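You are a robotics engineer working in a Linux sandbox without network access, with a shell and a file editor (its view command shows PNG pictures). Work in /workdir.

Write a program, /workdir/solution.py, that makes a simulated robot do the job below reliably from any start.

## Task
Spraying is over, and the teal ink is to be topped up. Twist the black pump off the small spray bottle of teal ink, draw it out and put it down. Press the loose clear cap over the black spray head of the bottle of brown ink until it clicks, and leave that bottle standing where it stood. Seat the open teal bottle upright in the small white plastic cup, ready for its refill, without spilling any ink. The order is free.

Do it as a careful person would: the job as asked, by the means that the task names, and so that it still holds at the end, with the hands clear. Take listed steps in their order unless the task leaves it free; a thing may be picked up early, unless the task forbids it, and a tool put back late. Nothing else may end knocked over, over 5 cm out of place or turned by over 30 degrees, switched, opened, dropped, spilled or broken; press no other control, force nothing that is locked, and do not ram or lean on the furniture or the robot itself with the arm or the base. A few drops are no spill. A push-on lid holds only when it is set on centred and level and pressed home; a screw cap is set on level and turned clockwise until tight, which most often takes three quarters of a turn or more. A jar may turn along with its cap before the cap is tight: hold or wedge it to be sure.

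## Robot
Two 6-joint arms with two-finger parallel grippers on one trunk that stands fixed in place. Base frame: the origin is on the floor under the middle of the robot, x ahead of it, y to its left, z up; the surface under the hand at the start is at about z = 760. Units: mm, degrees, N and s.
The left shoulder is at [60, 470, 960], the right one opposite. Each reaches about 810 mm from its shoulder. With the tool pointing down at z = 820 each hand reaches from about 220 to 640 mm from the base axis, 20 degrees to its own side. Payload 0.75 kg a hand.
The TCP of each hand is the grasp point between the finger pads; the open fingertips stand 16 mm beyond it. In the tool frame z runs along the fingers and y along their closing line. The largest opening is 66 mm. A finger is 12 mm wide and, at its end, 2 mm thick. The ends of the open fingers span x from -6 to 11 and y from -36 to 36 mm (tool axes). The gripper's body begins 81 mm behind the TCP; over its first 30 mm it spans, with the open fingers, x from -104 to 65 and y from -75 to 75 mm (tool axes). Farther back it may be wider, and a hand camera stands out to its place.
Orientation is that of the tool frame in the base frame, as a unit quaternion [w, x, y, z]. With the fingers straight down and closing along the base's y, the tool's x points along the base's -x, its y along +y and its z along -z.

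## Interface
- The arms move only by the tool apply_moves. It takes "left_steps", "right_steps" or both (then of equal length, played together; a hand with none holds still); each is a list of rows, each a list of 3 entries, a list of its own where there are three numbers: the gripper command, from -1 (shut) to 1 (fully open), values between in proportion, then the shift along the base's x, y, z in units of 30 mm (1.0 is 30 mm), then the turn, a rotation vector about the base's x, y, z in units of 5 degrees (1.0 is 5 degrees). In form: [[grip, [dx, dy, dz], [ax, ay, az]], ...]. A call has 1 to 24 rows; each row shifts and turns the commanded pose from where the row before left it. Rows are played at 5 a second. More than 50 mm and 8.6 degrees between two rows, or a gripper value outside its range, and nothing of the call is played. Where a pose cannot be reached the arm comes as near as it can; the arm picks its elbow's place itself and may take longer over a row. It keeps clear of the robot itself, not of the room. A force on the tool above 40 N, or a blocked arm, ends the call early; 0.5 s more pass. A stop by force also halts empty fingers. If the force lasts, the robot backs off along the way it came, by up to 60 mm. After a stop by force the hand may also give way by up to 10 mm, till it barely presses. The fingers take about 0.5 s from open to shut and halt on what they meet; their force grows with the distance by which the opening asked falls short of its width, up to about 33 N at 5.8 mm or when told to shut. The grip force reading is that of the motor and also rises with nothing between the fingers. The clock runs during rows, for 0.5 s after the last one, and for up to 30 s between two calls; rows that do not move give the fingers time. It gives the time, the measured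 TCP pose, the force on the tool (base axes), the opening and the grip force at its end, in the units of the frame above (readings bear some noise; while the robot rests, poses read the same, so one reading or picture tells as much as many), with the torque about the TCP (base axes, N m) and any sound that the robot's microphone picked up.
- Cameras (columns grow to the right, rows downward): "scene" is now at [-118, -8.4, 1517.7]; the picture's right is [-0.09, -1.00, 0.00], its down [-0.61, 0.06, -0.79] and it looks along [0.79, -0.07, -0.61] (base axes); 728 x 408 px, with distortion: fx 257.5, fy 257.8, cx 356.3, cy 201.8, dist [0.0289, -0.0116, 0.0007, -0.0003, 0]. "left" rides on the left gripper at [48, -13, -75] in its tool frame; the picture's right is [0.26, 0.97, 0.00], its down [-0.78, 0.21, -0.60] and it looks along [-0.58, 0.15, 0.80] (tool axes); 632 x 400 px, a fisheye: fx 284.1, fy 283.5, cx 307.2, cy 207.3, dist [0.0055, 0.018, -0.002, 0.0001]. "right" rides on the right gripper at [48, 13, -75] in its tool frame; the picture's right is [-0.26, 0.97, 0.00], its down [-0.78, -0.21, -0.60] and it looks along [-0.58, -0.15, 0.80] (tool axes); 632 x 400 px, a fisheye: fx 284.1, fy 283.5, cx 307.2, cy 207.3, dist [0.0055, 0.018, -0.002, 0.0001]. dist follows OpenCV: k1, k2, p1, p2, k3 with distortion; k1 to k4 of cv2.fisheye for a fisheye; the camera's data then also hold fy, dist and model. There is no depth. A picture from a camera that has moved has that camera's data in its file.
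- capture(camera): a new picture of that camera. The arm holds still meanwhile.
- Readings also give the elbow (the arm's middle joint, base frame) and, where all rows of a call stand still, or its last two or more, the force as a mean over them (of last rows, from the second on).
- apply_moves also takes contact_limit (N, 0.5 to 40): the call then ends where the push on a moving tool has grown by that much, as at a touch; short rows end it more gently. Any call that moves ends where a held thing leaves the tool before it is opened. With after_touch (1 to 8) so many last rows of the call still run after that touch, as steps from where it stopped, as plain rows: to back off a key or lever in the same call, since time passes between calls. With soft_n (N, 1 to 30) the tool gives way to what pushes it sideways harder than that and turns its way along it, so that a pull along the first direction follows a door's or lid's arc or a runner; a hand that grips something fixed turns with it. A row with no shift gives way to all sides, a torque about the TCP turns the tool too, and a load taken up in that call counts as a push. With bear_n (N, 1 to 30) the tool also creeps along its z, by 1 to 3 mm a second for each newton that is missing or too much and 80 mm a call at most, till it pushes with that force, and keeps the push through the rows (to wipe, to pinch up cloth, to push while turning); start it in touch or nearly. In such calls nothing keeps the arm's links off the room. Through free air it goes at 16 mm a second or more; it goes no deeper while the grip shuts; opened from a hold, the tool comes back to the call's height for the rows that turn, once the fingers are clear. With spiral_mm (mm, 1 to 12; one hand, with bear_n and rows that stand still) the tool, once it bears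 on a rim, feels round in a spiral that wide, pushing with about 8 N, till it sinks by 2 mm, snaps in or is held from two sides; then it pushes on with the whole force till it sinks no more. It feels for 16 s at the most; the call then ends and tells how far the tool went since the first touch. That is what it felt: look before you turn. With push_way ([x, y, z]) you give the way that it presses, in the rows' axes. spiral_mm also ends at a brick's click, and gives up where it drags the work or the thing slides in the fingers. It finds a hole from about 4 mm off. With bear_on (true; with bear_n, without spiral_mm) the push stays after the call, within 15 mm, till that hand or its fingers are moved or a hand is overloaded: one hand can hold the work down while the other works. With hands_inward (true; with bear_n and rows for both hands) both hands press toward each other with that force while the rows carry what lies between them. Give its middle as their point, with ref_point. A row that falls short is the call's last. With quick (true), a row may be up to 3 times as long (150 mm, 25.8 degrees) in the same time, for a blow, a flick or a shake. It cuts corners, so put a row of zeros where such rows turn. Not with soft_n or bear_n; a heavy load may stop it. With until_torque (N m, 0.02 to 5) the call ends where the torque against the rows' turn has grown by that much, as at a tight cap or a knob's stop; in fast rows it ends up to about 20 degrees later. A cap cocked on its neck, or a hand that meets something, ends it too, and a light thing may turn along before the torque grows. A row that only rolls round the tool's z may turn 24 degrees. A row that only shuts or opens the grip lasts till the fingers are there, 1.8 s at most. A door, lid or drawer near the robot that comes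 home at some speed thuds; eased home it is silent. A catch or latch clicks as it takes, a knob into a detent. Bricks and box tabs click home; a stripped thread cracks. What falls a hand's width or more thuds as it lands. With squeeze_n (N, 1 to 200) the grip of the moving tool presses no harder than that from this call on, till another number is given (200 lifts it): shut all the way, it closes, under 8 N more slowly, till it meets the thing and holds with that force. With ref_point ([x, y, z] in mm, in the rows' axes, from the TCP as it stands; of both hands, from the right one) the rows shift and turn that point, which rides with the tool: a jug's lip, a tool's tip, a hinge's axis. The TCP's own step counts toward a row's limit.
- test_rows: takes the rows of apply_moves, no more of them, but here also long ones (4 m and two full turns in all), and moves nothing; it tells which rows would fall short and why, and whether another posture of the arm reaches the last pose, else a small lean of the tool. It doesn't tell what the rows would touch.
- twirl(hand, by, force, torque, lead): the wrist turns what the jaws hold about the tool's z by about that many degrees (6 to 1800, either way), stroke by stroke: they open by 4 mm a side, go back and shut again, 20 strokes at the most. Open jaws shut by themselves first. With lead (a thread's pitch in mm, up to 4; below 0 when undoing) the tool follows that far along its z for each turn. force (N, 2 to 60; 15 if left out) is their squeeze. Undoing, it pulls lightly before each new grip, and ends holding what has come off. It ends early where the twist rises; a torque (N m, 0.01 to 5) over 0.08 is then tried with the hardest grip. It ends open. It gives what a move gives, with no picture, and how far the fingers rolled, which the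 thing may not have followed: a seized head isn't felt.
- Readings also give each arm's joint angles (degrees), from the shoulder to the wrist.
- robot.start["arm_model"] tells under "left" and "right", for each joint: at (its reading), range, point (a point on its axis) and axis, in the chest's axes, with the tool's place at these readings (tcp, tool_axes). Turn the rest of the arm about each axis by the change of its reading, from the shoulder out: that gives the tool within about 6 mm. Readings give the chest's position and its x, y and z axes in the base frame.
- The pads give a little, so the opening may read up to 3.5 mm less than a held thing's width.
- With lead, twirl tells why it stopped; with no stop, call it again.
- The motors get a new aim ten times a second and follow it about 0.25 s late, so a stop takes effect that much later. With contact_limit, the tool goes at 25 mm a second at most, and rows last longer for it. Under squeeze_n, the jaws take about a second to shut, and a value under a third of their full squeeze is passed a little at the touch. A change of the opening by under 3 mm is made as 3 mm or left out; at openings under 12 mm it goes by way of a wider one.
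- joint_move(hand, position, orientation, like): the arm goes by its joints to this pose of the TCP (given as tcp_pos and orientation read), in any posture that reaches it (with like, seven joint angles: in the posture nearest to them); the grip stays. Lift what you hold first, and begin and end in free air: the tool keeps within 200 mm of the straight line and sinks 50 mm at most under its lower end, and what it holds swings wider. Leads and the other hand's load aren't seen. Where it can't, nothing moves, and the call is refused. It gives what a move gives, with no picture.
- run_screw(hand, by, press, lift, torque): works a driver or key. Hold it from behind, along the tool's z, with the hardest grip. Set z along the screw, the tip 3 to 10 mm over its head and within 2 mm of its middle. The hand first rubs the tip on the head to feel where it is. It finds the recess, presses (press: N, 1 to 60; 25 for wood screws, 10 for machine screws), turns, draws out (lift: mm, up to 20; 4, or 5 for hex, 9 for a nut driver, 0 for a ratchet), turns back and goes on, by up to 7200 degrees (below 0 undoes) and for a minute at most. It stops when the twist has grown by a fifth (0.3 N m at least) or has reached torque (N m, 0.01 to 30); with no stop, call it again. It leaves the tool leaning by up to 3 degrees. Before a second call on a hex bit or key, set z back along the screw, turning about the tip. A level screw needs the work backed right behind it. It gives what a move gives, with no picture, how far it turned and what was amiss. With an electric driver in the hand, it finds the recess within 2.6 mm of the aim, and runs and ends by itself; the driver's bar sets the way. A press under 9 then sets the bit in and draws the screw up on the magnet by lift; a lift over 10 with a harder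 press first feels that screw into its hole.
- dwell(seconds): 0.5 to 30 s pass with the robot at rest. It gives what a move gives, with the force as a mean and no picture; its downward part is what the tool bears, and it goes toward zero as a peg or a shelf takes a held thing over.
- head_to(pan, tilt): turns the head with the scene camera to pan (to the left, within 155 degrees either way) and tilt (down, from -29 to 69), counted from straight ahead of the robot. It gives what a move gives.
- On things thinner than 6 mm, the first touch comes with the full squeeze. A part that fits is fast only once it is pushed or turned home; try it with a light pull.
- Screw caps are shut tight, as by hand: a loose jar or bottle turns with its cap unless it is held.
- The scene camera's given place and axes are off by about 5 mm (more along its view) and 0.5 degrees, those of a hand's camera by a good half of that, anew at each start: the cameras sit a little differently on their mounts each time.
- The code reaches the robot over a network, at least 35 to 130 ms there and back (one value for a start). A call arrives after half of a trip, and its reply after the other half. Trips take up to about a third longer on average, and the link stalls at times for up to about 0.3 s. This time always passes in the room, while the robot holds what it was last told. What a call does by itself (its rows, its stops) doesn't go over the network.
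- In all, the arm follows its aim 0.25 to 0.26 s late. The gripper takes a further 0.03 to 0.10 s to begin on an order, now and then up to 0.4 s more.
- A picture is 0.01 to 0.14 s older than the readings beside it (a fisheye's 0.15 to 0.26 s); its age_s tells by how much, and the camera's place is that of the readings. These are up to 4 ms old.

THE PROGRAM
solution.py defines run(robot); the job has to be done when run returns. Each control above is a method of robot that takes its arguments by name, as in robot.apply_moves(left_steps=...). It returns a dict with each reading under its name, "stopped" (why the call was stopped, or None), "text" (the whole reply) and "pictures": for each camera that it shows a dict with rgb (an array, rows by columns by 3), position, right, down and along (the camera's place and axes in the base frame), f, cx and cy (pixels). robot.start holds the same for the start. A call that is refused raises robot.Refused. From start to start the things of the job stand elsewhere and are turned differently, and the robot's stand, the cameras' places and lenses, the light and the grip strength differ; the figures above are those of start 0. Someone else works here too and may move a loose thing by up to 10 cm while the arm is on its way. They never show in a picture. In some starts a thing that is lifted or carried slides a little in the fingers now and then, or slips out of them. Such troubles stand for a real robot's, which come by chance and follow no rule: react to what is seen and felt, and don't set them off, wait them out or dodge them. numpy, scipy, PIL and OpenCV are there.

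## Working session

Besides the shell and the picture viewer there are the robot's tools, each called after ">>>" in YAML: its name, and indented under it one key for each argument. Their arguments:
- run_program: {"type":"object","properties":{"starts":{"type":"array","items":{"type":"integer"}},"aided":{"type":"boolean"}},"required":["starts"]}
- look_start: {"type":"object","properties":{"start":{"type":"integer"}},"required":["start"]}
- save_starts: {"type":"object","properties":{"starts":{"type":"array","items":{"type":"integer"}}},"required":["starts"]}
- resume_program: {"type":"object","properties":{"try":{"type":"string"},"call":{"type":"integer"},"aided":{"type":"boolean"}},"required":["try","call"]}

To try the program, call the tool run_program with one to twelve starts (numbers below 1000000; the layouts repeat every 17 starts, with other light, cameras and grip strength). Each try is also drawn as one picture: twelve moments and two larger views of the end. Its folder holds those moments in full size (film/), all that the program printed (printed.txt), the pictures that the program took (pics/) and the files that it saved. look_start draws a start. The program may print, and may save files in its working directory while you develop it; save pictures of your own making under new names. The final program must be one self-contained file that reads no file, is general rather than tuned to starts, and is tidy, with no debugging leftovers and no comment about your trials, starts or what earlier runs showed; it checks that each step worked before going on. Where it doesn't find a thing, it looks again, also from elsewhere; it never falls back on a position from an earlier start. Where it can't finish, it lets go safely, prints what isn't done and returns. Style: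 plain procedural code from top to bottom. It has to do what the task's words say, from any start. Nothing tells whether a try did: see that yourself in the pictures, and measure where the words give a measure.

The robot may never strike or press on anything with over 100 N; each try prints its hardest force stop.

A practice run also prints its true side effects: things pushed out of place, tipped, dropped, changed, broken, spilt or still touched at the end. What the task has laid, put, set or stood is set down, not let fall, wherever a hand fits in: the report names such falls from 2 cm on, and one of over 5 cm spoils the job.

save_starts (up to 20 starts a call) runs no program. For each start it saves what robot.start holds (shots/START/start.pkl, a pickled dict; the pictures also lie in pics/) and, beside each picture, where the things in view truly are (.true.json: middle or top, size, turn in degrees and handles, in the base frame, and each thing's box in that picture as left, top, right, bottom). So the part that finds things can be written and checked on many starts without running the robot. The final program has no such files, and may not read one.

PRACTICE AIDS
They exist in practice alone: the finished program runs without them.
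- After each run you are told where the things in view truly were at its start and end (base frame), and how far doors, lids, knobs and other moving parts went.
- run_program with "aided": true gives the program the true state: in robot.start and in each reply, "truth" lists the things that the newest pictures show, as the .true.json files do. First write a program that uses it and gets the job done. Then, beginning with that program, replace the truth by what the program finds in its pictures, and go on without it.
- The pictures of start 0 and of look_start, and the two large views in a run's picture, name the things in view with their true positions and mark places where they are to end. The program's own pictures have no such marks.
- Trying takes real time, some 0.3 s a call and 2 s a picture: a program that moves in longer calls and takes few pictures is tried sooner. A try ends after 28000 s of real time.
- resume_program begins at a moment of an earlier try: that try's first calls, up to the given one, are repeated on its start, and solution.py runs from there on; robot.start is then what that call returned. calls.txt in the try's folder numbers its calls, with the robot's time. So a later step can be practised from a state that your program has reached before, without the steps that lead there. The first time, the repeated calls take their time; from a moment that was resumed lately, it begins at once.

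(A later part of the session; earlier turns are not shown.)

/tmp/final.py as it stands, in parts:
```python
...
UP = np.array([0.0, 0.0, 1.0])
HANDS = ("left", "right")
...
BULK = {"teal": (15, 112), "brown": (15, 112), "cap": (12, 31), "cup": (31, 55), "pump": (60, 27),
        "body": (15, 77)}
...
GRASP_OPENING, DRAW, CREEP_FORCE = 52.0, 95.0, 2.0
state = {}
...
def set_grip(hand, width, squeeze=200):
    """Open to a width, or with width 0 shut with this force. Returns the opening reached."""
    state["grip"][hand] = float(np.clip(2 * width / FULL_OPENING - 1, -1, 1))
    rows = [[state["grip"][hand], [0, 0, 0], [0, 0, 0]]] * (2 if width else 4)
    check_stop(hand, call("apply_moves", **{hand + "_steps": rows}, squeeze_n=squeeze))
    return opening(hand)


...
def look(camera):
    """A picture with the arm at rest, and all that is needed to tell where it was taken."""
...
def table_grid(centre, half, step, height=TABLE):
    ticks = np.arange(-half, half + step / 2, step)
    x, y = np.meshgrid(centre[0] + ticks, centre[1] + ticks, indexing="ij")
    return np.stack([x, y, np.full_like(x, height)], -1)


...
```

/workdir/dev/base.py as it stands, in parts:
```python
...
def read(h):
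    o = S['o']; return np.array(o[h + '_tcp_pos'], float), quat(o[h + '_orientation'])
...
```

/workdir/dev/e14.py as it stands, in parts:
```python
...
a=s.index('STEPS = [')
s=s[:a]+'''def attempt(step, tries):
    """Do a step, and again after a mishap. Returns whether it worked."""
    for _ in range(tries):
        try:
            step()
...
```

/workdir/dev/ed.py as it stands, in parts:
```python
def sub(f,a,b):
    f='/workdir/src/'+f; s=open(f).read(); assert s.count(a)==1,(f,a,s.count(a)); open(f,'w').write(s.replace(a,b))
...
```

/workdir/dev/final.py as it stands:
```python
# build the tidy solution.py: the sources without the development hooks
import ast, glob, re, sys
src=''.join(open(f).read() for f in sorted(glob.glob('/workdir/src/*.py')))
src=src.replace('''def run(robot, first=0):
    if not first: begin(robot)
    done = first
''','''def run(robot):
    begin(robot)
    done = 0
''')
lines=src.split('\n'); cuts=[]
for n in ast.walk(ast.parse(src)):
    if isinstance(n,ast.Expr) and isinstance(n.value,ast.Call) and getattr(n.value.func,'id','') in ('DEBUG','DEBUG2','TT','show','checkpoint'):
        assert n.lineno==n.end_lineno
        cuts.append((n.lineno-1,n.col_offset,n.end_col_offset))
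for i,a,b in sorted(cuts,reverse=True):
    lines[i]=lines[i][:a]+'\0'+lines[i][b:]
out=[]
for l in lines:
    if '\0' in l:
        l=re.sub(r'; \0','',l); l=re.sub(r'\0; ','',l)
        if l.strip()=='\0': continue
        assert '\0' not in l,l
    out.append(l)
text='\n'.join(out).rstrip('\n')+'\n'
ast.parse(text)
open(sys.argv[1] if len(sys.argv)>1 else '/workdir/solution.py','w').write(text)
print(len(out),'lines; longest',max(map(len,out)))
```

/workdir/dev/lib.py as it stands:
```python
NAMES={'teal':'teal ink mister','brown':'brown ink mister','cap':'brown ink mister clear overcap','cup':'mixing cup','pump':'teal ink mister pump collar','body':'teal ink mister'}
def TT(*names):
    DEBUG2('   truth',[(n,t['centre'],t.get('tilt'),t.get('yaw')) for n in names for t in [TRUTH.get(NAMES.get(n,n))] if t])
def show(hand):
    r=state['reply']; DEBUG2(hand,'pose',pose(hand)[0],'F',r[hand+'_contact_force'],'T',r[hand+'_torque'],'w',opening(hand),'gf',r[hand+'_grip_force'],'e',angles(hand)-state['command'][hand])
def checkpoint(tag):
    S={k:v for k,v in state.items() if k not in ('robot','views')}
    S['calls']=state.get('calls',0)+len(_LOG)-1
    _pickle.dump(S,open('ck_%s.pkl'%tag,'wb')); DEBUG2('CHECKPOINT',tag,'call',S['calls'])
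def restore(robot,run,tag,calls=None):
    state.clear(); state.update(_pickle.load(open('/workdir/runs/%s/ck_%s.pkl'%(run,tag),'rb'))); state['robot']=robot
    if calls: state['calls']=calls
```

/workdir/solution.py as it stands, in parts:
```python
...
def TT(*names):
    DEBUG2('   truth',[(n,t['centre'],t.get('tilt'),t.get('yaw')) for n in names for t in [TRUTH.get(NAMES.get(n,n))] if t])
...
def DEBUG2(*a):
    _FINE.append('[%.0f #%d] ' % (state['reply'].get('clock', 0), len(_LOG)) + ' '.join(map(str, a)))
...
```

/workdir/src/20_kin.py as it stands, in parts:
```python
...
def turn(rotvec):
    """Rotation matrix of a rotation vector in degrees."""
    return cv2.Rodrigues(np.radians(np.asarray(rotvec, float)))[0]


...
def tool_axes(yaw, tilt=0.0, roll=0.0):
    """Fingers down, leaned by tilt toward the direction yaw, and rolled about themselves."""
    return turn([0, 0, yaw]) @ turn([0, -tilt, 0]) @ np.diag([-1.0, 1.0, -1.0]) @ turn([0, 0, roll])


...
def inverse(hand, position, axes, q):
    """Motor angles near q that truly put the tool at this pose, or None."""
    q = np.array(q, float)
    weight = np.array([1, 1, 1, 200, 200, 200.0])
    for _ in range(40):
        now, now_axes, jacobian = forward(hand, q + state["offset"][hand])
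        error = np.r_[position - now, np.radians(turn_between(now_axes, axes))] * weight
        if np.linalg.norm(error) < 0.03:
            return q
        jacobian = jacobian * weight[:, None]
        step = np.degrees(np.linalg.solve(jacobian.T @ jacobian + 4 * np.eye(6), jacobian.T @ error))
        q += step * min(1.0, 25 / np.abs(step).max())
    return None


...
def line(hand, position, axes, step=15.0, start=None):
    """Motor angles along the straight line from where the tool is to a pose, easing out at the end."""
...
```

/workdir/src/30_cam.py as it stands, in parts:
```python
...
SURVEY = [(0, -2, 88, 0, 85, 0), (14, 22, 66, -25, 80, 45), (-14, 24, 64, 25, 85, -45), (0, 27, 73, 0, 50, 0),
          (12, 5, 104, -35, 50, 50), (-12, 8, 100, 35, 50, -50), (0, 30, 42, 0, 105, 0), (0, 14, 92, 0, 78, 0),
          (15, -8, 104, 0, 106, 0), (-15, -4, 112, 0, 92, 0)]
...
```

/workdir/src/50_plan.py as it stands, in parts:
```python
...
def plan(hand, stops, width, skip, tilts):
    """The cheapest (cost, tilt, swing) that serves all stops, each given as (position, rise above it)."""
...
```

```bash
cd /workdir && cat dev/ed.py && grep -n "places = grid\[peaks\]\|nearest = np.min\|for half, shift\|held.update(foot\|cost, \*grip, hand = min\|extra, \*grip\|rise" src/*.py; head -c 300 src/50_plan.py; tail -c 200 src/45_bare.py
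```

```text
def sub(f,a,b):
    f='/workdir/src/'+f; s=open(f).read(); assert s.count(a)==1,(f,a,s.count(a)); open(f,'w').write(s.replace(a,b))
def fn(f,name,new):
    """replace a top-level function"""
    import re
    f='/workdir/src/'+f; s=open(f).read(); a=s.index('def %s('%name); m=re.search(r'\n\n\n(?=\S)|\n*\Z',s[a:])
    open(f,'w').write(s[:a]+new.strip('\n')+s[a+m.start():])
src/40_see.py:157:    places = grid[peaks][np.argsort(-scores[peaks])[:40], None] + table_grid((0, 0), 0.75 * step, step / 4, 0).reshape(-1, 3)
src/45_bare.py:13:    nearest = np.min([np.linalg.norm(grid - foot, axis=-1) - BULK[name][0] for name, foot in state["things"].items()], 0)
src/50_plan.py:55:def approach_cost(hand, position, axes, width, skip, rise):
src/50_plan.py:61:    ways = (np.zeros(3), rise * UP, -60 * axes[:, 2])
src/50_plan.py:80:    """The cheapest (cost, tilt, swing) that serves all stops, each given as (position, rise above it)."""
src/50_plan.py:85:            for position, rise in stops:
src/50_plan.py:88:                    cost += approach_cost(hand, position, axes, width, skip, rise)
src/55_moves.py:18:def rise(hand):
src/55_moves.py:29:    rise(hand)
src/55_moves.py:38:    rise(hand)
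src/55_moves.py:72:    rise(hand)
src/55_moves.py:87:    for half, shift in ((130, (0, 0, 0)), (160, (0, 150, 0)), (200, (0, -150, 0)), (260, (-120, 0, 0)), (320, (120, 0, 0))):
src/60_take.py:84:        held.update(foot=axes.T @ (found - position), axis=axes.T @ found_axis, sunk=held["sunk"] + (foot - found) @ axis)
src/70_job.py:81:        cost, *grip, hand = min(plan(hand, stops, GRASP_OPENING, ("cap", "brown"), range(0, 56, 5)) + (hand,) for hand in HANDS)
src/80_teal.py:18:            extra, *grip = plan(hand, [(foot + above, 30), (spot + above, 30)], GRASP_OPENING, ("teal",), range(0, 51, 10))
src/80_teal.py:35:        cost = sum(posture("left", foot + (GRASP["teal"] + rise) * UP, upright)[1] for rise in (0, DRAW))
src/80_teal.py:116:    """How far the pump in the left hand has risen from its seat on the bottle."""
src/80_teal.py:230:            rise("left")
# ---------------------------------------------------------------- postures

def finger_outline(width, side):
    """Points on one finger in the tool frame, with the fingers this far apart."""
    return np.array([(x, side * (width / 2 + thickness), 16 - back) for back in range(0, 97, 16)
             for name, foot in state["things"].items():
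        rooms = np.minimum(rooms, np.linalg.norm(spots - foot, axis=-1) - BULK[name][0])
    return list(zip(spots[rooms >= room], rooms[rooms >= room]))
```

```bash
cd /workdir && cp -r src dev/src_bak_035 && cd dev && python3 - <<'E'
from ed import *
sub('40_see.py','''    places = grid[peaks][np.argsort(-scores[peaks])[:40], None] + table_grid((0, 0), 0.75 * step, step / 4, 0).reshape(-1, 3)
''','''    fine = table_grid((0, 0), 0.75 * step, step / 4, 0).reshape(-1, 3)
    places = grid[peaks][np.argsort(-scores[peaks])[:40], None] + fine
''')
sub('45_bare.py','''    nearest = np.min([np.linalg.norm(grid - foot, axis=-1) - BULK[name][0] for name, foot in state["things"].items()], 0)
''','''    nearest = np.min([np.linalg.norm(grid - foot, axis=-1) - BULK[name][0]
                      for name, foot in state["things"].items()], 0)
''')
sub('50_plan.py','width, skip, rise):','width, skip, lift):')
sub('50_plan.py','rise * UP, -60','lift * UP, -60')
sub('50_plan.py','(position, rise above it)','(position, lift above it)')
sub('50_plan.py','for position, rise in stops','for position, lift in stops')
sub('50_plan.py','axes, width, skip, rise)','axes, width, skip, lift)')
sub('80_teal.py','+ rise) * UP, upright)[1] for rise in','+ lift) * UP, upright)[1] for lift in')
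sub('55_moves.py','''    for half, shift in ((130, (0, 0, 0)), (160, (0, 150, 0)), (200, (0, -150, 0)), (260, (-120, 0, 0)), (320, (120, 0, 0))):
''','''    for half, *shift in ((130, 0, 0, 0), (160, 0, 150, 0), (200, 0, -150, 0), (260, -120, 0, 0), (320, 120, 0, 0)):
''')
sub('60_take.py','''        held.update(foot=axes.T @ (found - position), axis=axes.T @ found_axis, sunk=held["sunk"] + (foot - found) @ axis)
''','''        held.update(foot=axes.T @ (found - position), axis=axes.T @ found_axis)
        held["sunk"] += (foot - found) @ axis
''')
sub('70_job.py','''        cost, *grip, hand = min(plan(hand, stops, GRASP_OPENING, ("cap", "brown"), range(0, 56, 5)) + (hand,) for hand in HANDS)
''','''        cost, *grip, hand = min(plan(hand, stops, GRASP_OPENING, ("cap", "brown"), range(0, 56, 5)) + (hand,)
                                for hand in HANDS)
''')
sub('80_teal.py','''            extra, *grip = plan(hand, [(foot + above, 30), (spot + above, 30)], GRASP_OPENING, ("teal",), range(0, 51, 10))
''','''            stops = [(foot + above, 30), (spot + above, 30)]
            extra, *grip = plan(hand, stops, GRASP_OPENING, ("teal",), range(0, 51, 10))
''')
s=open('/workdir/src/45_bare.py').read().rstrip('\n')+'\n\n\n'
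open('/workdir/src/45_bare.py','w').write(s)
E
cd /workdir && grep -n "cost" src/70_job.py src/80_teal.py | grep -n "DEBUG\|cost, " ; python3 dev/final.py && python3 - <<'E'
import ast,re
src=open('/workdir/solution.py').read()
t=ast.parse(src)
# unused top-level names
top=[]
for n in t.body:
    if isinstance(n,(ast.FunctionDef,ast.ClassDef)): top.append(n.name)
    elif isinstance(n,ast.Assign):
        for x in ast.walk(n.targets[0]):
            if isinstance(x,ast.Name): top.append(x.id)
loads=[x.id for x in ast.walk(t) if isinstance(x,ast.Name) and isinstance(x.ctx,ast.Load)]
print('unused top',[n for n in top if n not in loads])
import builtins
for f in t.body:
    if isinstance(f,ast.FunctionDef):
        st={x.id for x in ast.walk(f) if isinstance(x,ast.Name) and isinstance(x.ctx,ast.Store)}|{a.arg for x in ast.walk(f) if isinstance(x,ast.arguments) for a in x.args+([x.vararg] if x.vararg else [])+([x.kwarg] if x.kwarg else [])}
        ld={x.id for x in ast.walk(f) if isinstance(x,ast.Name) and isinstance(x.ctx,ast.Load)}
        un=[s for s in st-ld if s!='_']
        und=[l for l in ld-st if l not in top and not hasattr(builtins,l) and l not in ('np','cv2','itertools','least_squares','Rotation','unpack','residuals')]
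        sh=[s for s in st if s in top]
        if un or und or sh: print(f.name,'unused',un,'undefined',und,'shadow',sh)
E
```

```text
1:src/70_job.py:81:        cost, *grip, hand = min(plan(hand, stops, GRASP_OPENING, ("cap", "brown"), range(0, 56, 5)) + (hand,)
2:src/70_job.py:83:        DEBUG2("plan", cost, grip, hand)
3:src/80_teal.py:14:    for cost, spot in sorted(spots)[:12]:
6:src/80_teal.py:23:    cost, _, hand, grip, spot = min(options)
7:src/80_teal.py:24:    DEBUG2("relay", cost, hand, grip, spot)
10:src/80_teal.py:41:        options.append((cost, len(options), foot, axes))
12:src/80_teal.py:179:                options.append((cost, (spot, point, axes)))
15:src/80_teal.py:248:        DEBUG2("cup costs", np.array(costs))
1606 lines; longest 120
unused top ['OTHER', 'run']
tool_axes unused [] undefined [] shadow ['roll']
call unused [] undefined [] shadow ['line']
survey unused [] undefined [] shadow ['posture']
edge_score unused [] undefined [] shadow ['beside']
cap_brown_bottle unused ['cost'] undefined [] shadow []
attempt unused [] undefined ['trouble'] shadow []
```

```bash
cd /workdir && grep -n "OTHER" src/*.py dev/lib.py | head; grep -n "roll=0.0\|0, 0, roll\|for line in\|for posture in\|np.array(posture\|beside" src/*.py
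```

```text
src/10_head.py:18:OTHER = {"left": "right", "right": "left"}
src/20_kin.py:33:def tool_axes(yaw, tilt=0.0, roll=0.0):
src/20_kin.py:35:    return turn([0, 0, yaw]) @ turn([0, -tilt, 0]) @ np.diag([-1.0, 1.0, -1.0]) @ turn([0, 0, roll])
src/20_kin.py:97:    state["heard"] += "".join(line for line in reply["text"].splitlines() if line.startswith("heard"))
src/30_cam.py:208:        for posture in SURVEY:
src/30_cam.py:209:            travel(hand, np.array(posture, float) + [state["work_bearing"][hand], 0, 0, 0, 0, 0])
src/40_see.py:94:    beside = dx * tangent[..., :1] + dy * tangent[..., 1:]
src/40_see.py:98:    score = np.arcsinh(fit / softness) - np.arcsinh(np.linalg.norm(beside, axis=-1) / softness)
src/80_teal.py:159:def beside(point, axes):
src/80_teal.py:198:            move("left", *beside(*pose("left")))
src/80_teal.py:232:            travel("left", posture("left", *beside(grasp + 90 * UP, axes))[0])
```

```bash
cd /workdir/dev && python3 - <<'E'
from ed import *
sub('10_head.py','OTHER = {"left": "right", "right": "left"}\n','')
sub('20_kin.py','tilt=0.0, roll=0.0):','tilt=0.0, spin=0.0):')
sub('20_kin.py','turn([0, 0, roll])','turn([0, 0, spin])')
sub('20_kin.py','and rolled about themselves','and spun about themselves')
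sub('20_kin.py','"".join(line for line in reply["text"].splitlines() if line.startswith("heard"))','"".join(entry for entry in reply["text"].splitlines() if entry.startswith("heard"))')
sub('30_cam.py','for posture in SURVEY','for q in SURVEY')
sub('30_cam.py','np.array(posture, float)','np.array(q, float)')
sub('40_see.py','    beside = dx','    sideways = dx')
sub('40_see.py','norm(beside, axis','norm(sideways, axis')
sub('70_job.py','''        cost, *grip, hand = min(plan(hand, stops, GRASP_OPENING, ("cap", "brown"), range(0, 56, 5)) + (hand,)
                                for hand in HANDS)
        DEBUG2("plan", cost, grip, hand)
''','''        _, *grip, hand = min(plan(hand, stops, GRASP_OPENING, ("cap", "brown"), range(0, 56, 5)) + (hand,)
                             for hand in HANDS)
        DEBUG2("plan", grip, hand)
''')
E
cd /workdir && grep -n "roll=" src/*.py; python3 dev/final.py && grep -n -i "debug\|TT(\|checkpoint\|show(\|truth\|open(" solution.py; python3 -c "import solution"; cp solution.py dev/sol_036.py
```

```text
1605 lines; longest 120
```

>>> run_program:
  starts: [306,307,308,309,310,311]
  aided: false

```text
start 306: the program ran to its end; ended at 463 s after 373 calls; force stops 0; side effects: none; picture: runs/036_start306/film.png
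truly, at the start (base frame, mm): teal ink mister middle [420.0, -150.0, 797.0], turned -90.0 degrees; brown ink mister pump collar middle [420.0, 0.0, 806.0], turned -90.0 degrees; mixing cup top [433.0, 231.0, 764.0], turned 154.0 degrees; teal ink mister spray head middle [420.0, -150.0, 859.0], slid to -0.0 (shut 0.0, open 5.0); teal ink mister clear overcap middle [420.0, -150.0, 856.0], turned -90.0 degrees; brown ink mister spray head middle [420.0, 0.0, 859.0], slid to -0.0 (shut 0.0, open 5.0); teal ink mister pump collar middle [420.0, -150.0, 806.0], turned -90.0 degrees; brown ink mister clear overcap middle [330.0, 100.0, 775.0], turned -90.0 degrees; mixing cup middle [433.0, 231.0, 788.0], turned 154.0 degrees; brown ink mister middle [420.0, 0.0, 797.0], turned -90.0 degrees; filigree diamond ornament middle [651.0, 153.0, 763.0], turned -90.0 degrees
truly, at the end (base frame, mm): teal ink mister middle [435.0, 231.0, 801.0], turned -9.0 degrees; brown ink mister pump collar middle [420.0, 0.0, 806.0], turned -90.0 degrees; mixing cup top [434.0, 230.0, 764.0], turned 154.0 degrees; teal ink mister pump collar middle [305.0, 278.0, 775.0], turned 129.0 degrees; teal ink mister clear overcap middle [336.0, 317.0, 773.0], turned 129.0 degrees; teal ink mister spray head middle [337.0, 319.0, 773.0], slid to -0.0 (shut 0.0, open 5.0); mixing cup middle [434.0, 230.0, 788.0], turned 154.0 degrees; felt wax dauber middle [550.0, -380.0, 793.0], turned -90.0 degrees; paper violet middle [558.0, 442.0, 789.0], turned -90.0 degrees; paper violet middle [556.0, 498.0, 789.0], turned -90.0 degrees
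truly, parts that move: teal ink mister spray head slides from 0 (shut) to 5 (open) mm: -0 at the start, -0 to -0 on the way, -0 at the end; brown ink mister spray head slides from 0 (shut) to 5 (open) mm: -0 at the start, -0 to -0 on the way, -0 at the end
The job is done.

start 307: the program ran to its end; ended at 504 s after 417 calls; force stops 0; side effects: none; picture: runs/036_start307/film.png
truly, at the start (base frame, mm): teal ink mister middle [470.0, -100.0, 797.0], turned -90.0 degrees; brown ink mister pump collar middle [470.0, 50.0, 806.0], turned -90.0 degrees; mixing cup top [487.0, 138.0, 764.0], turned 95.0 degrees; teal ink mister spray head middle [470.0, -100.0, 859.0], slid to -0.0 (shut 0.0, open 5.0); teal ink mister clear overcap middle [470.0, -100.0, 856.0], turned -90.0 degrees; teal ink mister pump collar middle [470.0, -100.0, 806.0], turned -90.0 degrees; brown ink mister spray head middle [470.0, 50.0, 859.0], slid to -0.0 (shut 0.0, open 5.0); brown ink mister clear overcap middle [380.0, 150.0, 775.0], turned -90.0 degrees; mixing cup middle [487.0, 138.0, 788.0], turned 95.0 degrees; brown ink mister middle [470.0, 50.0, 797.0], turned -90.0 degrees; felt wax dauber middle [600.0, -330.0, 793.0], turned -90.0 degrees
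truly, at the end (base frame, mm): teal ink mister middle [490.0, 136.0, 801.0], turned -28.0 degrees; brown ink mister pump collar middle [470.0, 50.0, 806.0], turned -90.0 degrees; mixing cup top [488.0, 137.0, 764.0], turned 95.0 degrees; teal ink mister clear overcap middle [391.0, 267.0, 773.0], turned 133.0 degrees; teal ink mister pump collar middle [357.0, 230.0, 775.0], turned 133.0 degrees; brown ink mister clear overcap middle [470.0, 50.0, 856.0], turned -90.0 degrees; mixing cup middle [488.0, 137.0, 788.0], turned 95.0 degrees; felt wax dauber middle [600.0, -330.0, 793.0], turned -90.0 degrees
truly, parts that move: teal ink mister spray head slides from 0 (shut) to 5 (open) mm: -0 at the start, -0 to -0 on the way, -0 at the end; brown ink mister spray head slides from 0 (shut) to 5 (open) mm: -0 at the start, -0 to -0 on the way, -0 at the end
The job is done.

start 308: the program ran to its end; ended at 462 s after 397 calls; force stops 0; side effects: none; picture: runs/036_start308/film.png
truly, at the start (base frame, mm): teal ink mister middle [420.0, -150.0, 797.0], turned -90.0 degrees; brown ink mister pump collar middle [420.0, 0.0, 806.0], turned -90.0 degrees; mixing cup top [418.0, 222.0, 764.0], turned 7.0 degrees; mixing cup middle [418.0, 222.0, 788.0], turned 7.0 degrees; brown ink mister spray head middle [420.0, 0.0, 859.0], slid to -0.0 (shut 0.0, open 5.0); brown ink mister clear overcap middle [330.0, 100.0, 775.0], turned -90.0 degrees; teal ink mister spray head middle [420.0, -150.0, 859.0], slid to -0.0 (shut 0.0, open 5.0); teal ink mister clear overcap middle [420.0, -150.0, 856.0], turned -90.0 degrees; brown ink mister middle [420.0, 0.0, 797.0], turned -90.0 degrees; teal ink mister pump collar middle [420.0, -150.0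, 806.0], turned -90.0 degrees; filigree diamond ornament middle [651.0, 153.0, 763.0], turned -90.0 degrees; paper violet middle [558.0, 442.0, 789.0], turned -90.0 degrees; keyhole ornament middle [668.0, 185.0, 763.0], turned -90.0 degrees; acanthus leaf ornament middle [682.0, 222.0, 764.0], turned -90.0 degrees; paint-stained paper sheet middle [684.0, 180.0, 762.0], its own corners [[532.0, 280.0, 761.0], [540.0, 70.0, 761.0], [828.0, 86.0, 778.0], [829.0, 290.0, 765.0]], 100% lying open; paper violet middle [616.0, 428.0, 789.0], turned -90.0 degrees
truly, at the end (base frame, mm): teal ink mister middle [420.0, 221.0, 801.0], turned -38.0 degrees; brown ink mister pump collar middle [420.0, 0.0, 806.0], turned -90.0 degrees; mixing cup top [419.0, 221.0, 764.0], turned 7.0 degrees; teal ink mister clear overcap middle [345.0, 324.0, 773.0], turned 133.0 degrees; teal ink mister spray head middle [347.0, 326.0, 773.0], slid to -0.0 (shut 0.0, open 5.0); teal ink mister pump collar middle [318.0, 282.0, 775.0], turned 133.0 degrees; mixing cup middle [419.0, 221.0, 788.0], turned 7.0 degrees; paper violet middle [558.0, 442.0, 789.0], turned -90.0 degrees; felt wax dauber middle [550.0, -380.0, 793.0], turned -90.0 degrees; paper violet middle [556.0, 498.0, 789.0], turned -90.0 degrees; brown ink mister spray head middle [420.0, 0.0, 859.0], slid to -0.0 (shut 0.0, open 5.0); brown ink mister clear overcap middle [420.0, 0.0, 856.0], turned -88.0 degrees; paper violet middle [593.0, 471.0, 789.0], turned -90.0 degrees
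truly, parts that move: brown ink mister spray head slides from 0 (shut) to 5 (open) mm: -0 at the start, -0 to -0 on the way, -0 at the end; teal ink mister spray head slides from 0 (shut) to 5 (open) mm: -0 at the start, -0 to -0 on the way, -0 at the end
The job is done.

start 309: the program ran to its end; ended at 496 s after 397 calls; force stops 0; side effects: none; picture: runs/036_start309/film.png
truly, at the start (base frame, mm): teal ink mister middle [520.0, -150.0, 797.0], turned -90.0 degrees; brown ink mister pump collar middle [520.0, 0.0, 806.0], turned -90.0 degrees; mixing cup top [473.0, 182.0, 764.0], turned -40.0 degrees; brown ink mister clear overcap middle [430.0, 100.0, 775.0], turned -90.0 degrees; brown ink mister spray head middle [520.0, 0.0, 859.0], slid to -0.0 (shut 0.0, open 5.0); mixing cup middle [473.0, 182.0, 788.0], turned -40.0 degrees; brown ink mister middle [520.0, 0.0, 797.0], turned -90.0 degrees; teal ink mister spray head middle [520.0, -150.0, 859.0], slid to -0.0 (shut 0.0, open 5.0); teal ink mister clear overcap middle [520.0, -150.0, 856.0], turned -90.0 degrees; teal ink mister pump collar middle [520.0, -150.0, 806.0], turned -90.0 degrees
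truly, at the end (base frame, mm): teal ink mister middle [474.0, 183.0, 801.0], turned -15.0 degrees; brown ink mister pump collar middle [520.0, 0.0, 806.0], turned -90.0 degrees; mixing cup top [473.0, 182.0, 764.0], turned -40.0 degrees; teal ink mister pump collar middle [428.0, 294.0, 775.0], turned 141.0 degrees; teal ink mister clear overcap middle [449.0, 339.0, 773.0], turned 141.0 degrees; teal ink mister spray head middle [450.0, 341.0, 773.0], slid to -0.0 (shut 0.0, open 5.0); mixing cup middle [473.0, 182.0, 788.0], turned -40.0 degrees
truly, parts that move: brown ink mister spray head slides from 0 (shut) to 5 (open) mm: -0 at the start, -0 to -0 on the way, -0 at the end; teal ink mister spray head slides from 0 (shut) to 5 (open) mm: -0 at the start, -0 to -0 on the way, -0 at the end
The job is done.

start 310: the program ran to its end; ended at 476 s after 397 calls; force stops 0; side effects: none; picture: runs/036_start310/film.png
truly, at the start (base frame, mm): teal ink mister middle [470.0, -100.0, 797.0], turned -90.0 degrees; brown ink mister pump collar middle [470.0, 50.0, 806.0], turned -90.0 degrees; mixing cup top [494.0, 150.0, 764.0], turned 174.0 degrees; brown ink mister spray head middle [470.0, 50.0, 859.0], slid to -0.0 (shut 0.0, open 5.0); teal ink mister spray head middle [470.0, -100.0, 859.0], slid to -0.0 (shut 0.0, open 5.0); teal ink mister clear overcap middle [470.0, -100.0, 856.0], turned -90.0 degrees; brown ink mister clear overcap middle [380.0, 150.0, 775.0], turned -90.0 degrees; teal ink mister pump collar middle [470.0, -100.0, 806.0], turned -90.0 degrees; brown ink mister middle [470.0, 50.0, 797.0], turned -90.0 degrees; mixing cup middle [494.0, 150.0, 788.0], turned 174.0 degrees; felt wax dauber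 middle [600.0, -330.0, 793.0], turned -90.0 degrees; filigree diamond ornament middle [701.0, 203.0, 763.0], turned -90.0 degrees
truly, at the end (base frame, mm): teal ink mister middle [495.0, 148.0, 801.0], turned -35.0 degrees; brown ink mister pump collar middle [471.0, 50.0, 806.0], turned -90.0 degrees; mixing cup top [495.0, 149.0, 764.0], turned 174.0 degrees; teal ink mister spray head middle [405.0, 258.0, 773.0], slid to -0.0 (shut 0.0, open 5.0); teal ink mister clear overcap middle [404.0, 256.0, 773.0], turned 130.0 degrees; teal ink mister pump collar middle [374.0, 216.0, 775.0], turned 130.0 degrees; mixing cup middle [495.0, 149.0, 788.0], turned 174.0 degrees; brown ink mister spray head middle [471.0, 50.0, 859.0], slid to -0.0 (shut 0.0, open 5.0); brown ink mister clear overcap middle [471.0, 50.0, 856.0], turned -91.0 degrees; felt wax dauber middle [600.0, -330.0, 793.0], turned -90.0 degrees
truly, parts that move: brown ink mister spray head slides from 0 (shut) to 5 (open) mm: -0 at the start, -0 to -0 on the way, -0 at the end; teal ink mister spray head slides from 0 (shut) to 5 (open) mm: -0 at the start, -0 to -0 on the way, -0 at the end
The job is done.

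start 311: the program ran to its end; ended at 415 s after 353 calls; force stops 0; side effects: none; picture: runs/036_start311/film.png
truly, at the start (base frame, mm): teal ink mister middle [474.0, 262.0, 797.0], turned -45.0 degrees; brown ink mister pump collar middle [368.0, 368.0, 806.0], turned -45.0 degrees; mixing cup top [330.0, 431.0, 764.0], turned 85.0 degrees; brown ink mister spray head middle [368.0, 368.0, 859.0], slid to -0.0 (shut 0.0, open 5.0); brown ink mister clear overcap middle [233.0, 375.0, 775.0], turned -45.0 degrees; mixing cup middle [330.0, 431.0, 788.0], turned 85.0 degrees; brown ink mister middle [368.0, 368.0, 797.0], turned -45.0 degrees; teal ink mister spray head middle [474.0, 262.0, 859.0], slid to -0.0 (shut 0.0, open 5.0); teal ink mister clear overcap middle [474.0, 262.0, 856.0], turned -45.0 degrees; teal ink mister pump collar middle [474.0, 262.0, 806.0], turned -45.0 degrees; filigree diamond ornament middle [423.0, 639.0, 763.0], turned -45.0 degrees
truly, at the end (base frame, mm): teal ink mister middle [331.0, 432.0, 801.0], turned -21.0 degrees; brown ink mister pump collar middle [368.0, 368.0, 806.0], turned -45.0 degrees; mixing cup top [329.0, 431.0, 764.0], turned 85.0 degrees; brown ink mister spray head middle [368.0, 368.0, 859.0], slid to -0.0 (shut 0.0, open 5.0); brown ink mister clear overcap middle [368.0, 368.0, 856.0], turned -36.0 degrees; mixing cup middle [329.0, 431.0, 788.0], turned 85.0 degrees; brown ink mister middle [368.0, 368.0, 797.0], turned -45.0 degrees; filigree diamond ornament middle [423.0, 639.0, 763.0], turned -45.0 degrees; keyhole ornament middle [412.0, 674.0, 763.0], turned -45.0 degrees; paint-stained paper sheet middle [427.0, 682.0, 762.0], its own corners [[249.0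, 645.0, 761.0], [403.0, 502.0, 761.0], [595.0, 717.0, 778.0], [451.0, 862.0, 765.0]], 100% lying open; scroll ornament middle [465.0, 666.0, 763.0], turned -45.0 degrees; acanthus leaf ornament middle [395.0, 710.0, 764.0], turned -45.0 degrees; silicone craft mat middle [519.0, 647.0, 760.0], turned -45.0 degrees; clock dial ornament middle [458.0, 709.0, 763.0], turned -45.0 degrees
truly, parts that move: brown ink mister spray head slides from 0 (shut) to 5 (open) mm: -0 at the start, -0 to -0 on the way, -0 at the end; teal ink mister spray head slides from 0 (shut) to 5 (open) mm: -0 at the start, -0 to -0 on the way, -0 at the end; heat tool switch slides from 0 (shut) to 8 (open) mm: 0 at the start, 0 to 0 on the way, 0 at the end
The job is done.
```

View /workdir/runs/036_start306/film.png

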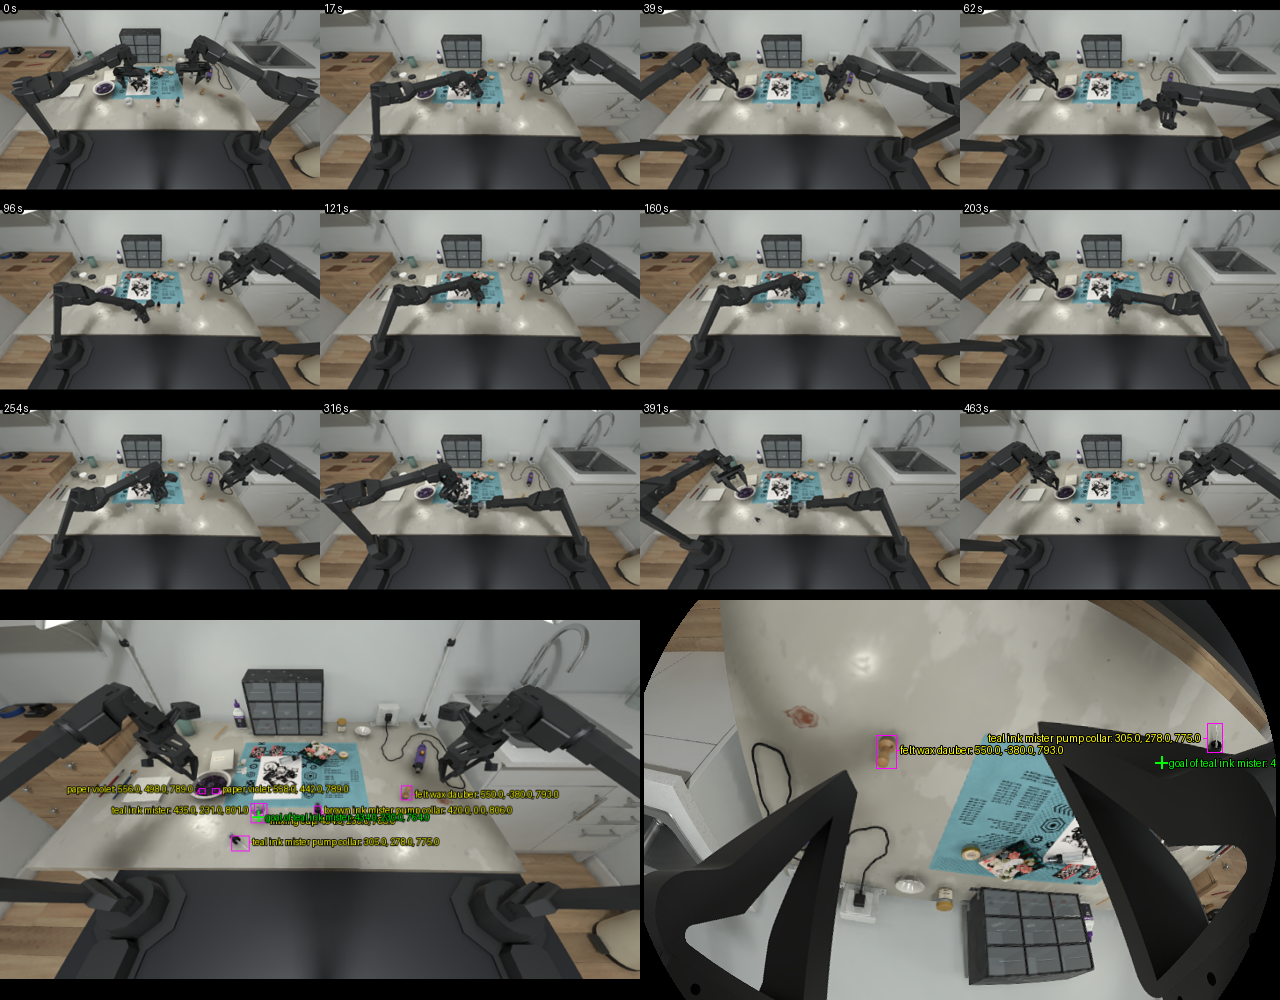

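View /workdir/runs/036_start309/film.png

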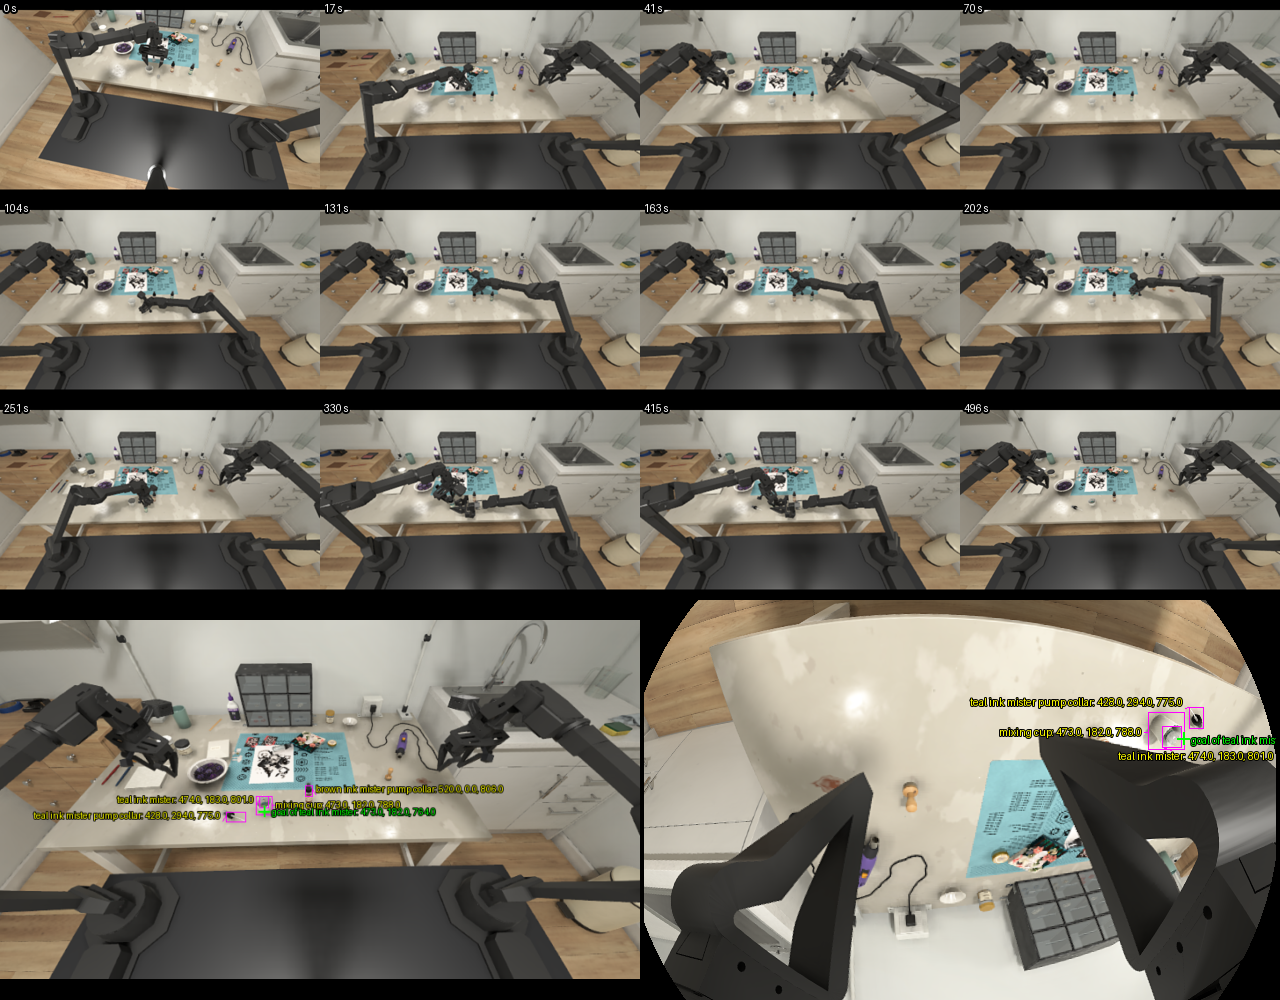

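```bash
cd /workdir && ls runs/036_start306 runs/036_start306/film; ls runs/036_start306/pics | tail -40; for s in 306 307 308 309 310 311; do echo $s; cat runs/036_start$s/printed.txt; grep -i -n "heard\|snap" runs/036_start$s/calls.txt | head; done
```

```text
runs/036_start306:
calls.txt
film
film.png
pics
printed.txt
solution.py

runs/036_start306/film:
00_0s.png
01_17s.png
02_39s.png
03_62s.png
04_96s.png
05_121s.png
06_160s.png
07_203s.png
08_254s.png
09_316s.png
10_391s.png
11_463s.png
263_left.json
263_left.png
270_right.json
270_right.png
274_right.json
274_right.png
279_right.json
279_right.png
286_right.json
286_right.png
289_right.json
289_right.png
291_right.json
291_right.png
302_right.json
302_right.png
317_right.json
317_right.png
319_left.json
319_left.png
323_left.json
323_left.png
325_right.json
325_right.png
334_left.json
334_left.png
347_left.json
347_left.png
352_right.json
352_right.png
374_left.json
374_left.png
378_left.json
378_left.png
382_left.json
382_left.png
389_left.json
389_left.png
409_left.json
409_left.png
306
The job is done.
307
The job is done.
308
The job is done.
309
The job is done.
310
The job is done.
311
The job is done.
```

```bash
cd /workdir && cmp solution.py dev/sol_036.py && cat dev/rv.py; for s in 306 309; do ls runs/036_start$s/pics | grep png | tr '\n' ' '; echo; done; sed -n 1,3p runs/036_start306/calls.txt; grep -n "capture" runs/036_start306/calls.txt | sed -n 22,40p;  grep -n "capture" runs/036_start309/calls.txt | sed -n 22,40p
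```

```text
from off import *
import cv2
G=load(); ims=[]
for spec in sys.argv[1:]:
    r,ii=spec.split(':'); L,views,truth=restore(G,'/workdir/runs/'+r)
    for i in ii.split(','):
        v=min(views,key=lambda v:abs(v['i']-int(i))); im=(255*(np.asarray(v['picture']['rgb'])/255)**.7).astype(np.uint8)[...,::-1].copy()
        im=cv2.resize(im,(632,400)); cv2.putText(im,'%s %d %s'%(r,v['i'],v['camera']),(5,20),0,.6,(0,255,255),1); ims.append(im)
c=min(3,len(ims)); ims+=[ims[0]*0]*(-len(ims)%c)
cv2.imwrite('/workdir/pics/o.png',np.vstack([np.hstack(ims[i:i+c]) for i in range(0,len(ims),c)]))
000_left.png 000_right.png 000_scene.png 002_scene.png 006_scene.png 009_left.png 013_left.png 016_left.png 020_left.png 023_left.png 027_left.png 030_left.png 034_left.png 037_left.png 041_left.png 046_right.png 049_right.png 053_right.png 056_right.png 060_right.png 063_right.png 067_right.png 070_right.png 074_right.png 077_right.png 089_left.png 094_left.png 100_left.png 105_left.png 110_left.png 114_left.png 119_left.png 132_left.png 148_left.png 164_left.png 176_right.png 181_right.png 196_right.png 200_right.png 205_right.png 231_right.png 241_left.png 245_left.png 250_left.png 255_left.png 259_left.png 263_left.png 270_right.png 274_right.png 279_right.png 286_right.png 289_right.png 291_right.png 302_right.png 317_right.png 319_left.png 323_left.png 325_right.png 334_left.png 347_left.png 352_right.png 374_left.png 378_left.png 382_left.png 389_left.png 409_left.png 
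000_left.png 000_right.png 000_scene.png 002_scene.png 006_scene.png 009_left.png 013_left.png 016_left.png 020_left.png 023_left.png 027_left.png 030_left.png 034_left.png 037_left.png 041_left.png 046_right.png 049_right.png 053_right.png 056_right.png 060_right.png 063_right.png 067_right.png 070_right.png 074_right.png 077_right.png 089_right.png 100_right.png 106_right.png 111_right.png 115_right.png 120_right.png 128_right.png 140_right.png 155_right.png 169_right.png 182_right.png 188_right.png 193_right.png 198_right.png 203_right.png 227_right.png 237_left.png 241_left.png 247_left.png 251_left.png 256_left.png 260_left.png 267_right.png 271_right.png 278_right.png 287_right.png 290_right.png 292_right.png 303_right.png 315_right.png 317_left.png 322_left.png 324_right.png 333_left.png 345_left.png 351_right.png 383_left.png 387_left.png 391_left.png 397_left.png 435_left.png 
1 1.1 s head_to
2 1.3 s capture
3 2.8 s joint_move
67:67 66.3 s capture
76:76 91.7 s capture
80:80 98.2 s capture
85:85 104.5 s capture
89:89 109.9 s capture
93:93 115.5 s capture
97:97 118.5 s capture
101:101 121.9 s capture
113:113 131.7 s capture
127:127 144.7 s capture
141:141 161.3 s capture
152:152 176.9 s capture
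156:156 181.6 s capture
170:170 195.4 s capture
174:174 198.7 s capture
178:178 205.6 s capture
202:202 228.1 s capture
211:211 239.0 s capture
215:215 243.7 s capture
67:67 68.4 s capture
76:76 94.2 s capture
85:85 105.7 s capture
90:90 111.9 s capture
94:94 117.3 s capture
98:98 123.1 s capture
102:102 126.3 s capture
109:109 132.6 s capture
120:120 141.9 s capture
133:133 154.2 s capture
146:146 170.1 s capture
157:157 186.8 s capture
162:162 193.4 s capture
167:167 199.7 s capture
171:171 203.1 s capture
176:176 211.8 s capture
198:198 232.9 s capture
207:207 243.9 s capture
211:211 248.6 s capture
```

```bash
cd /workdir && python3 - <<'E'
import cv2, numpy as np
rows=[]
for r,fs in (('306',['148_left','164_left','409_left']),('309',['155_right','169_right','435_left'])):
    ims=[]
    for f in fs:
        im=cv2.imread(f'runs/036_start{r}/pics/{f}.png'); im=(255*(im/255)**.7).astype(np.uint8)
        im=cv2.resize(im[20:320,170:450],None,fx=1.8,fy=1.8,interpolation=cv2.INTER_CUBIC)
        cv2.putText(im,r+' '+f,(5,20),0,.6,(0,0,255),1); ims.append(im)
    rows.append(np.hstack(ims))
cv2.imwrite('pics/o.png',np.vstack(rows))
E
```

```text
(no output)
```

View /workdir/pics/o.png

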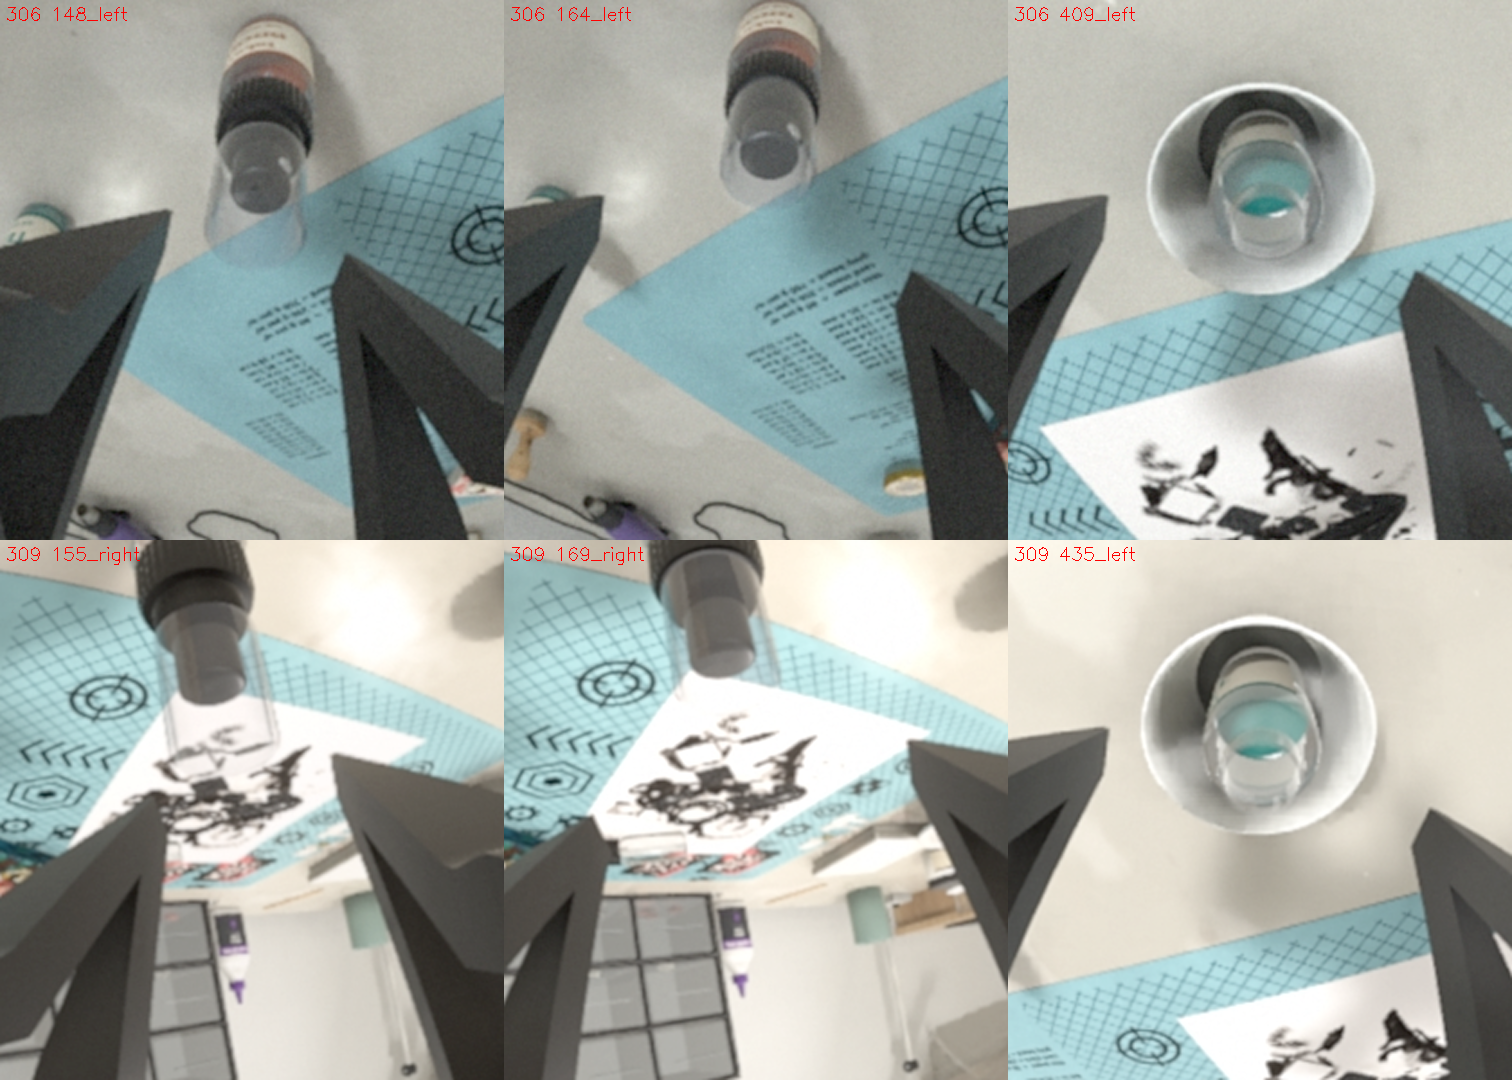

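```bash
cd /workdir && grep -n "^ *look(\|^ *look_past_held(" src/*.py; grep -n -B4 -A4 "^    look(hand)" src/70_job.py
```

```text
src/70_job.py:41:    look(hand); TT("cap", "brown")
37-    """Press on the cap's top with the shut fingertips, harder and harder, till it snaps home."""
38-    top = state["things"]["brown"] + 115 * UP
39-    axes = pose(hand)[1]
40-    tip = axes @ (FINGERTIP * [1, 0, 1])
41:    look(hand); TT("cap", "brown")
42-    set_grip(hand, 0, 10)
43-    move(hand, top + 7 * UP - tip, axes, step=5, within=1.0)
44-    state["heard"] = ""
45-    follow(hand, line(hand, top - tip, axes, 3), force=2)
```

```bash
cd /workdir/dev && python3 - <<'E'
from ed import *
sub('70_job.py','    look(hand); TT("cap", "brown")\n    set_grip(hand, 0, 10)','    set_grip(hand, 0, 10)')
E
cd /workdir && python3 dev/final.py && diff solution.py dev/sol_036.py; cp solution.py dev/sol_037.py
```

```text
1604 lines; longest 120
1232a1233
>     look(hand)
```

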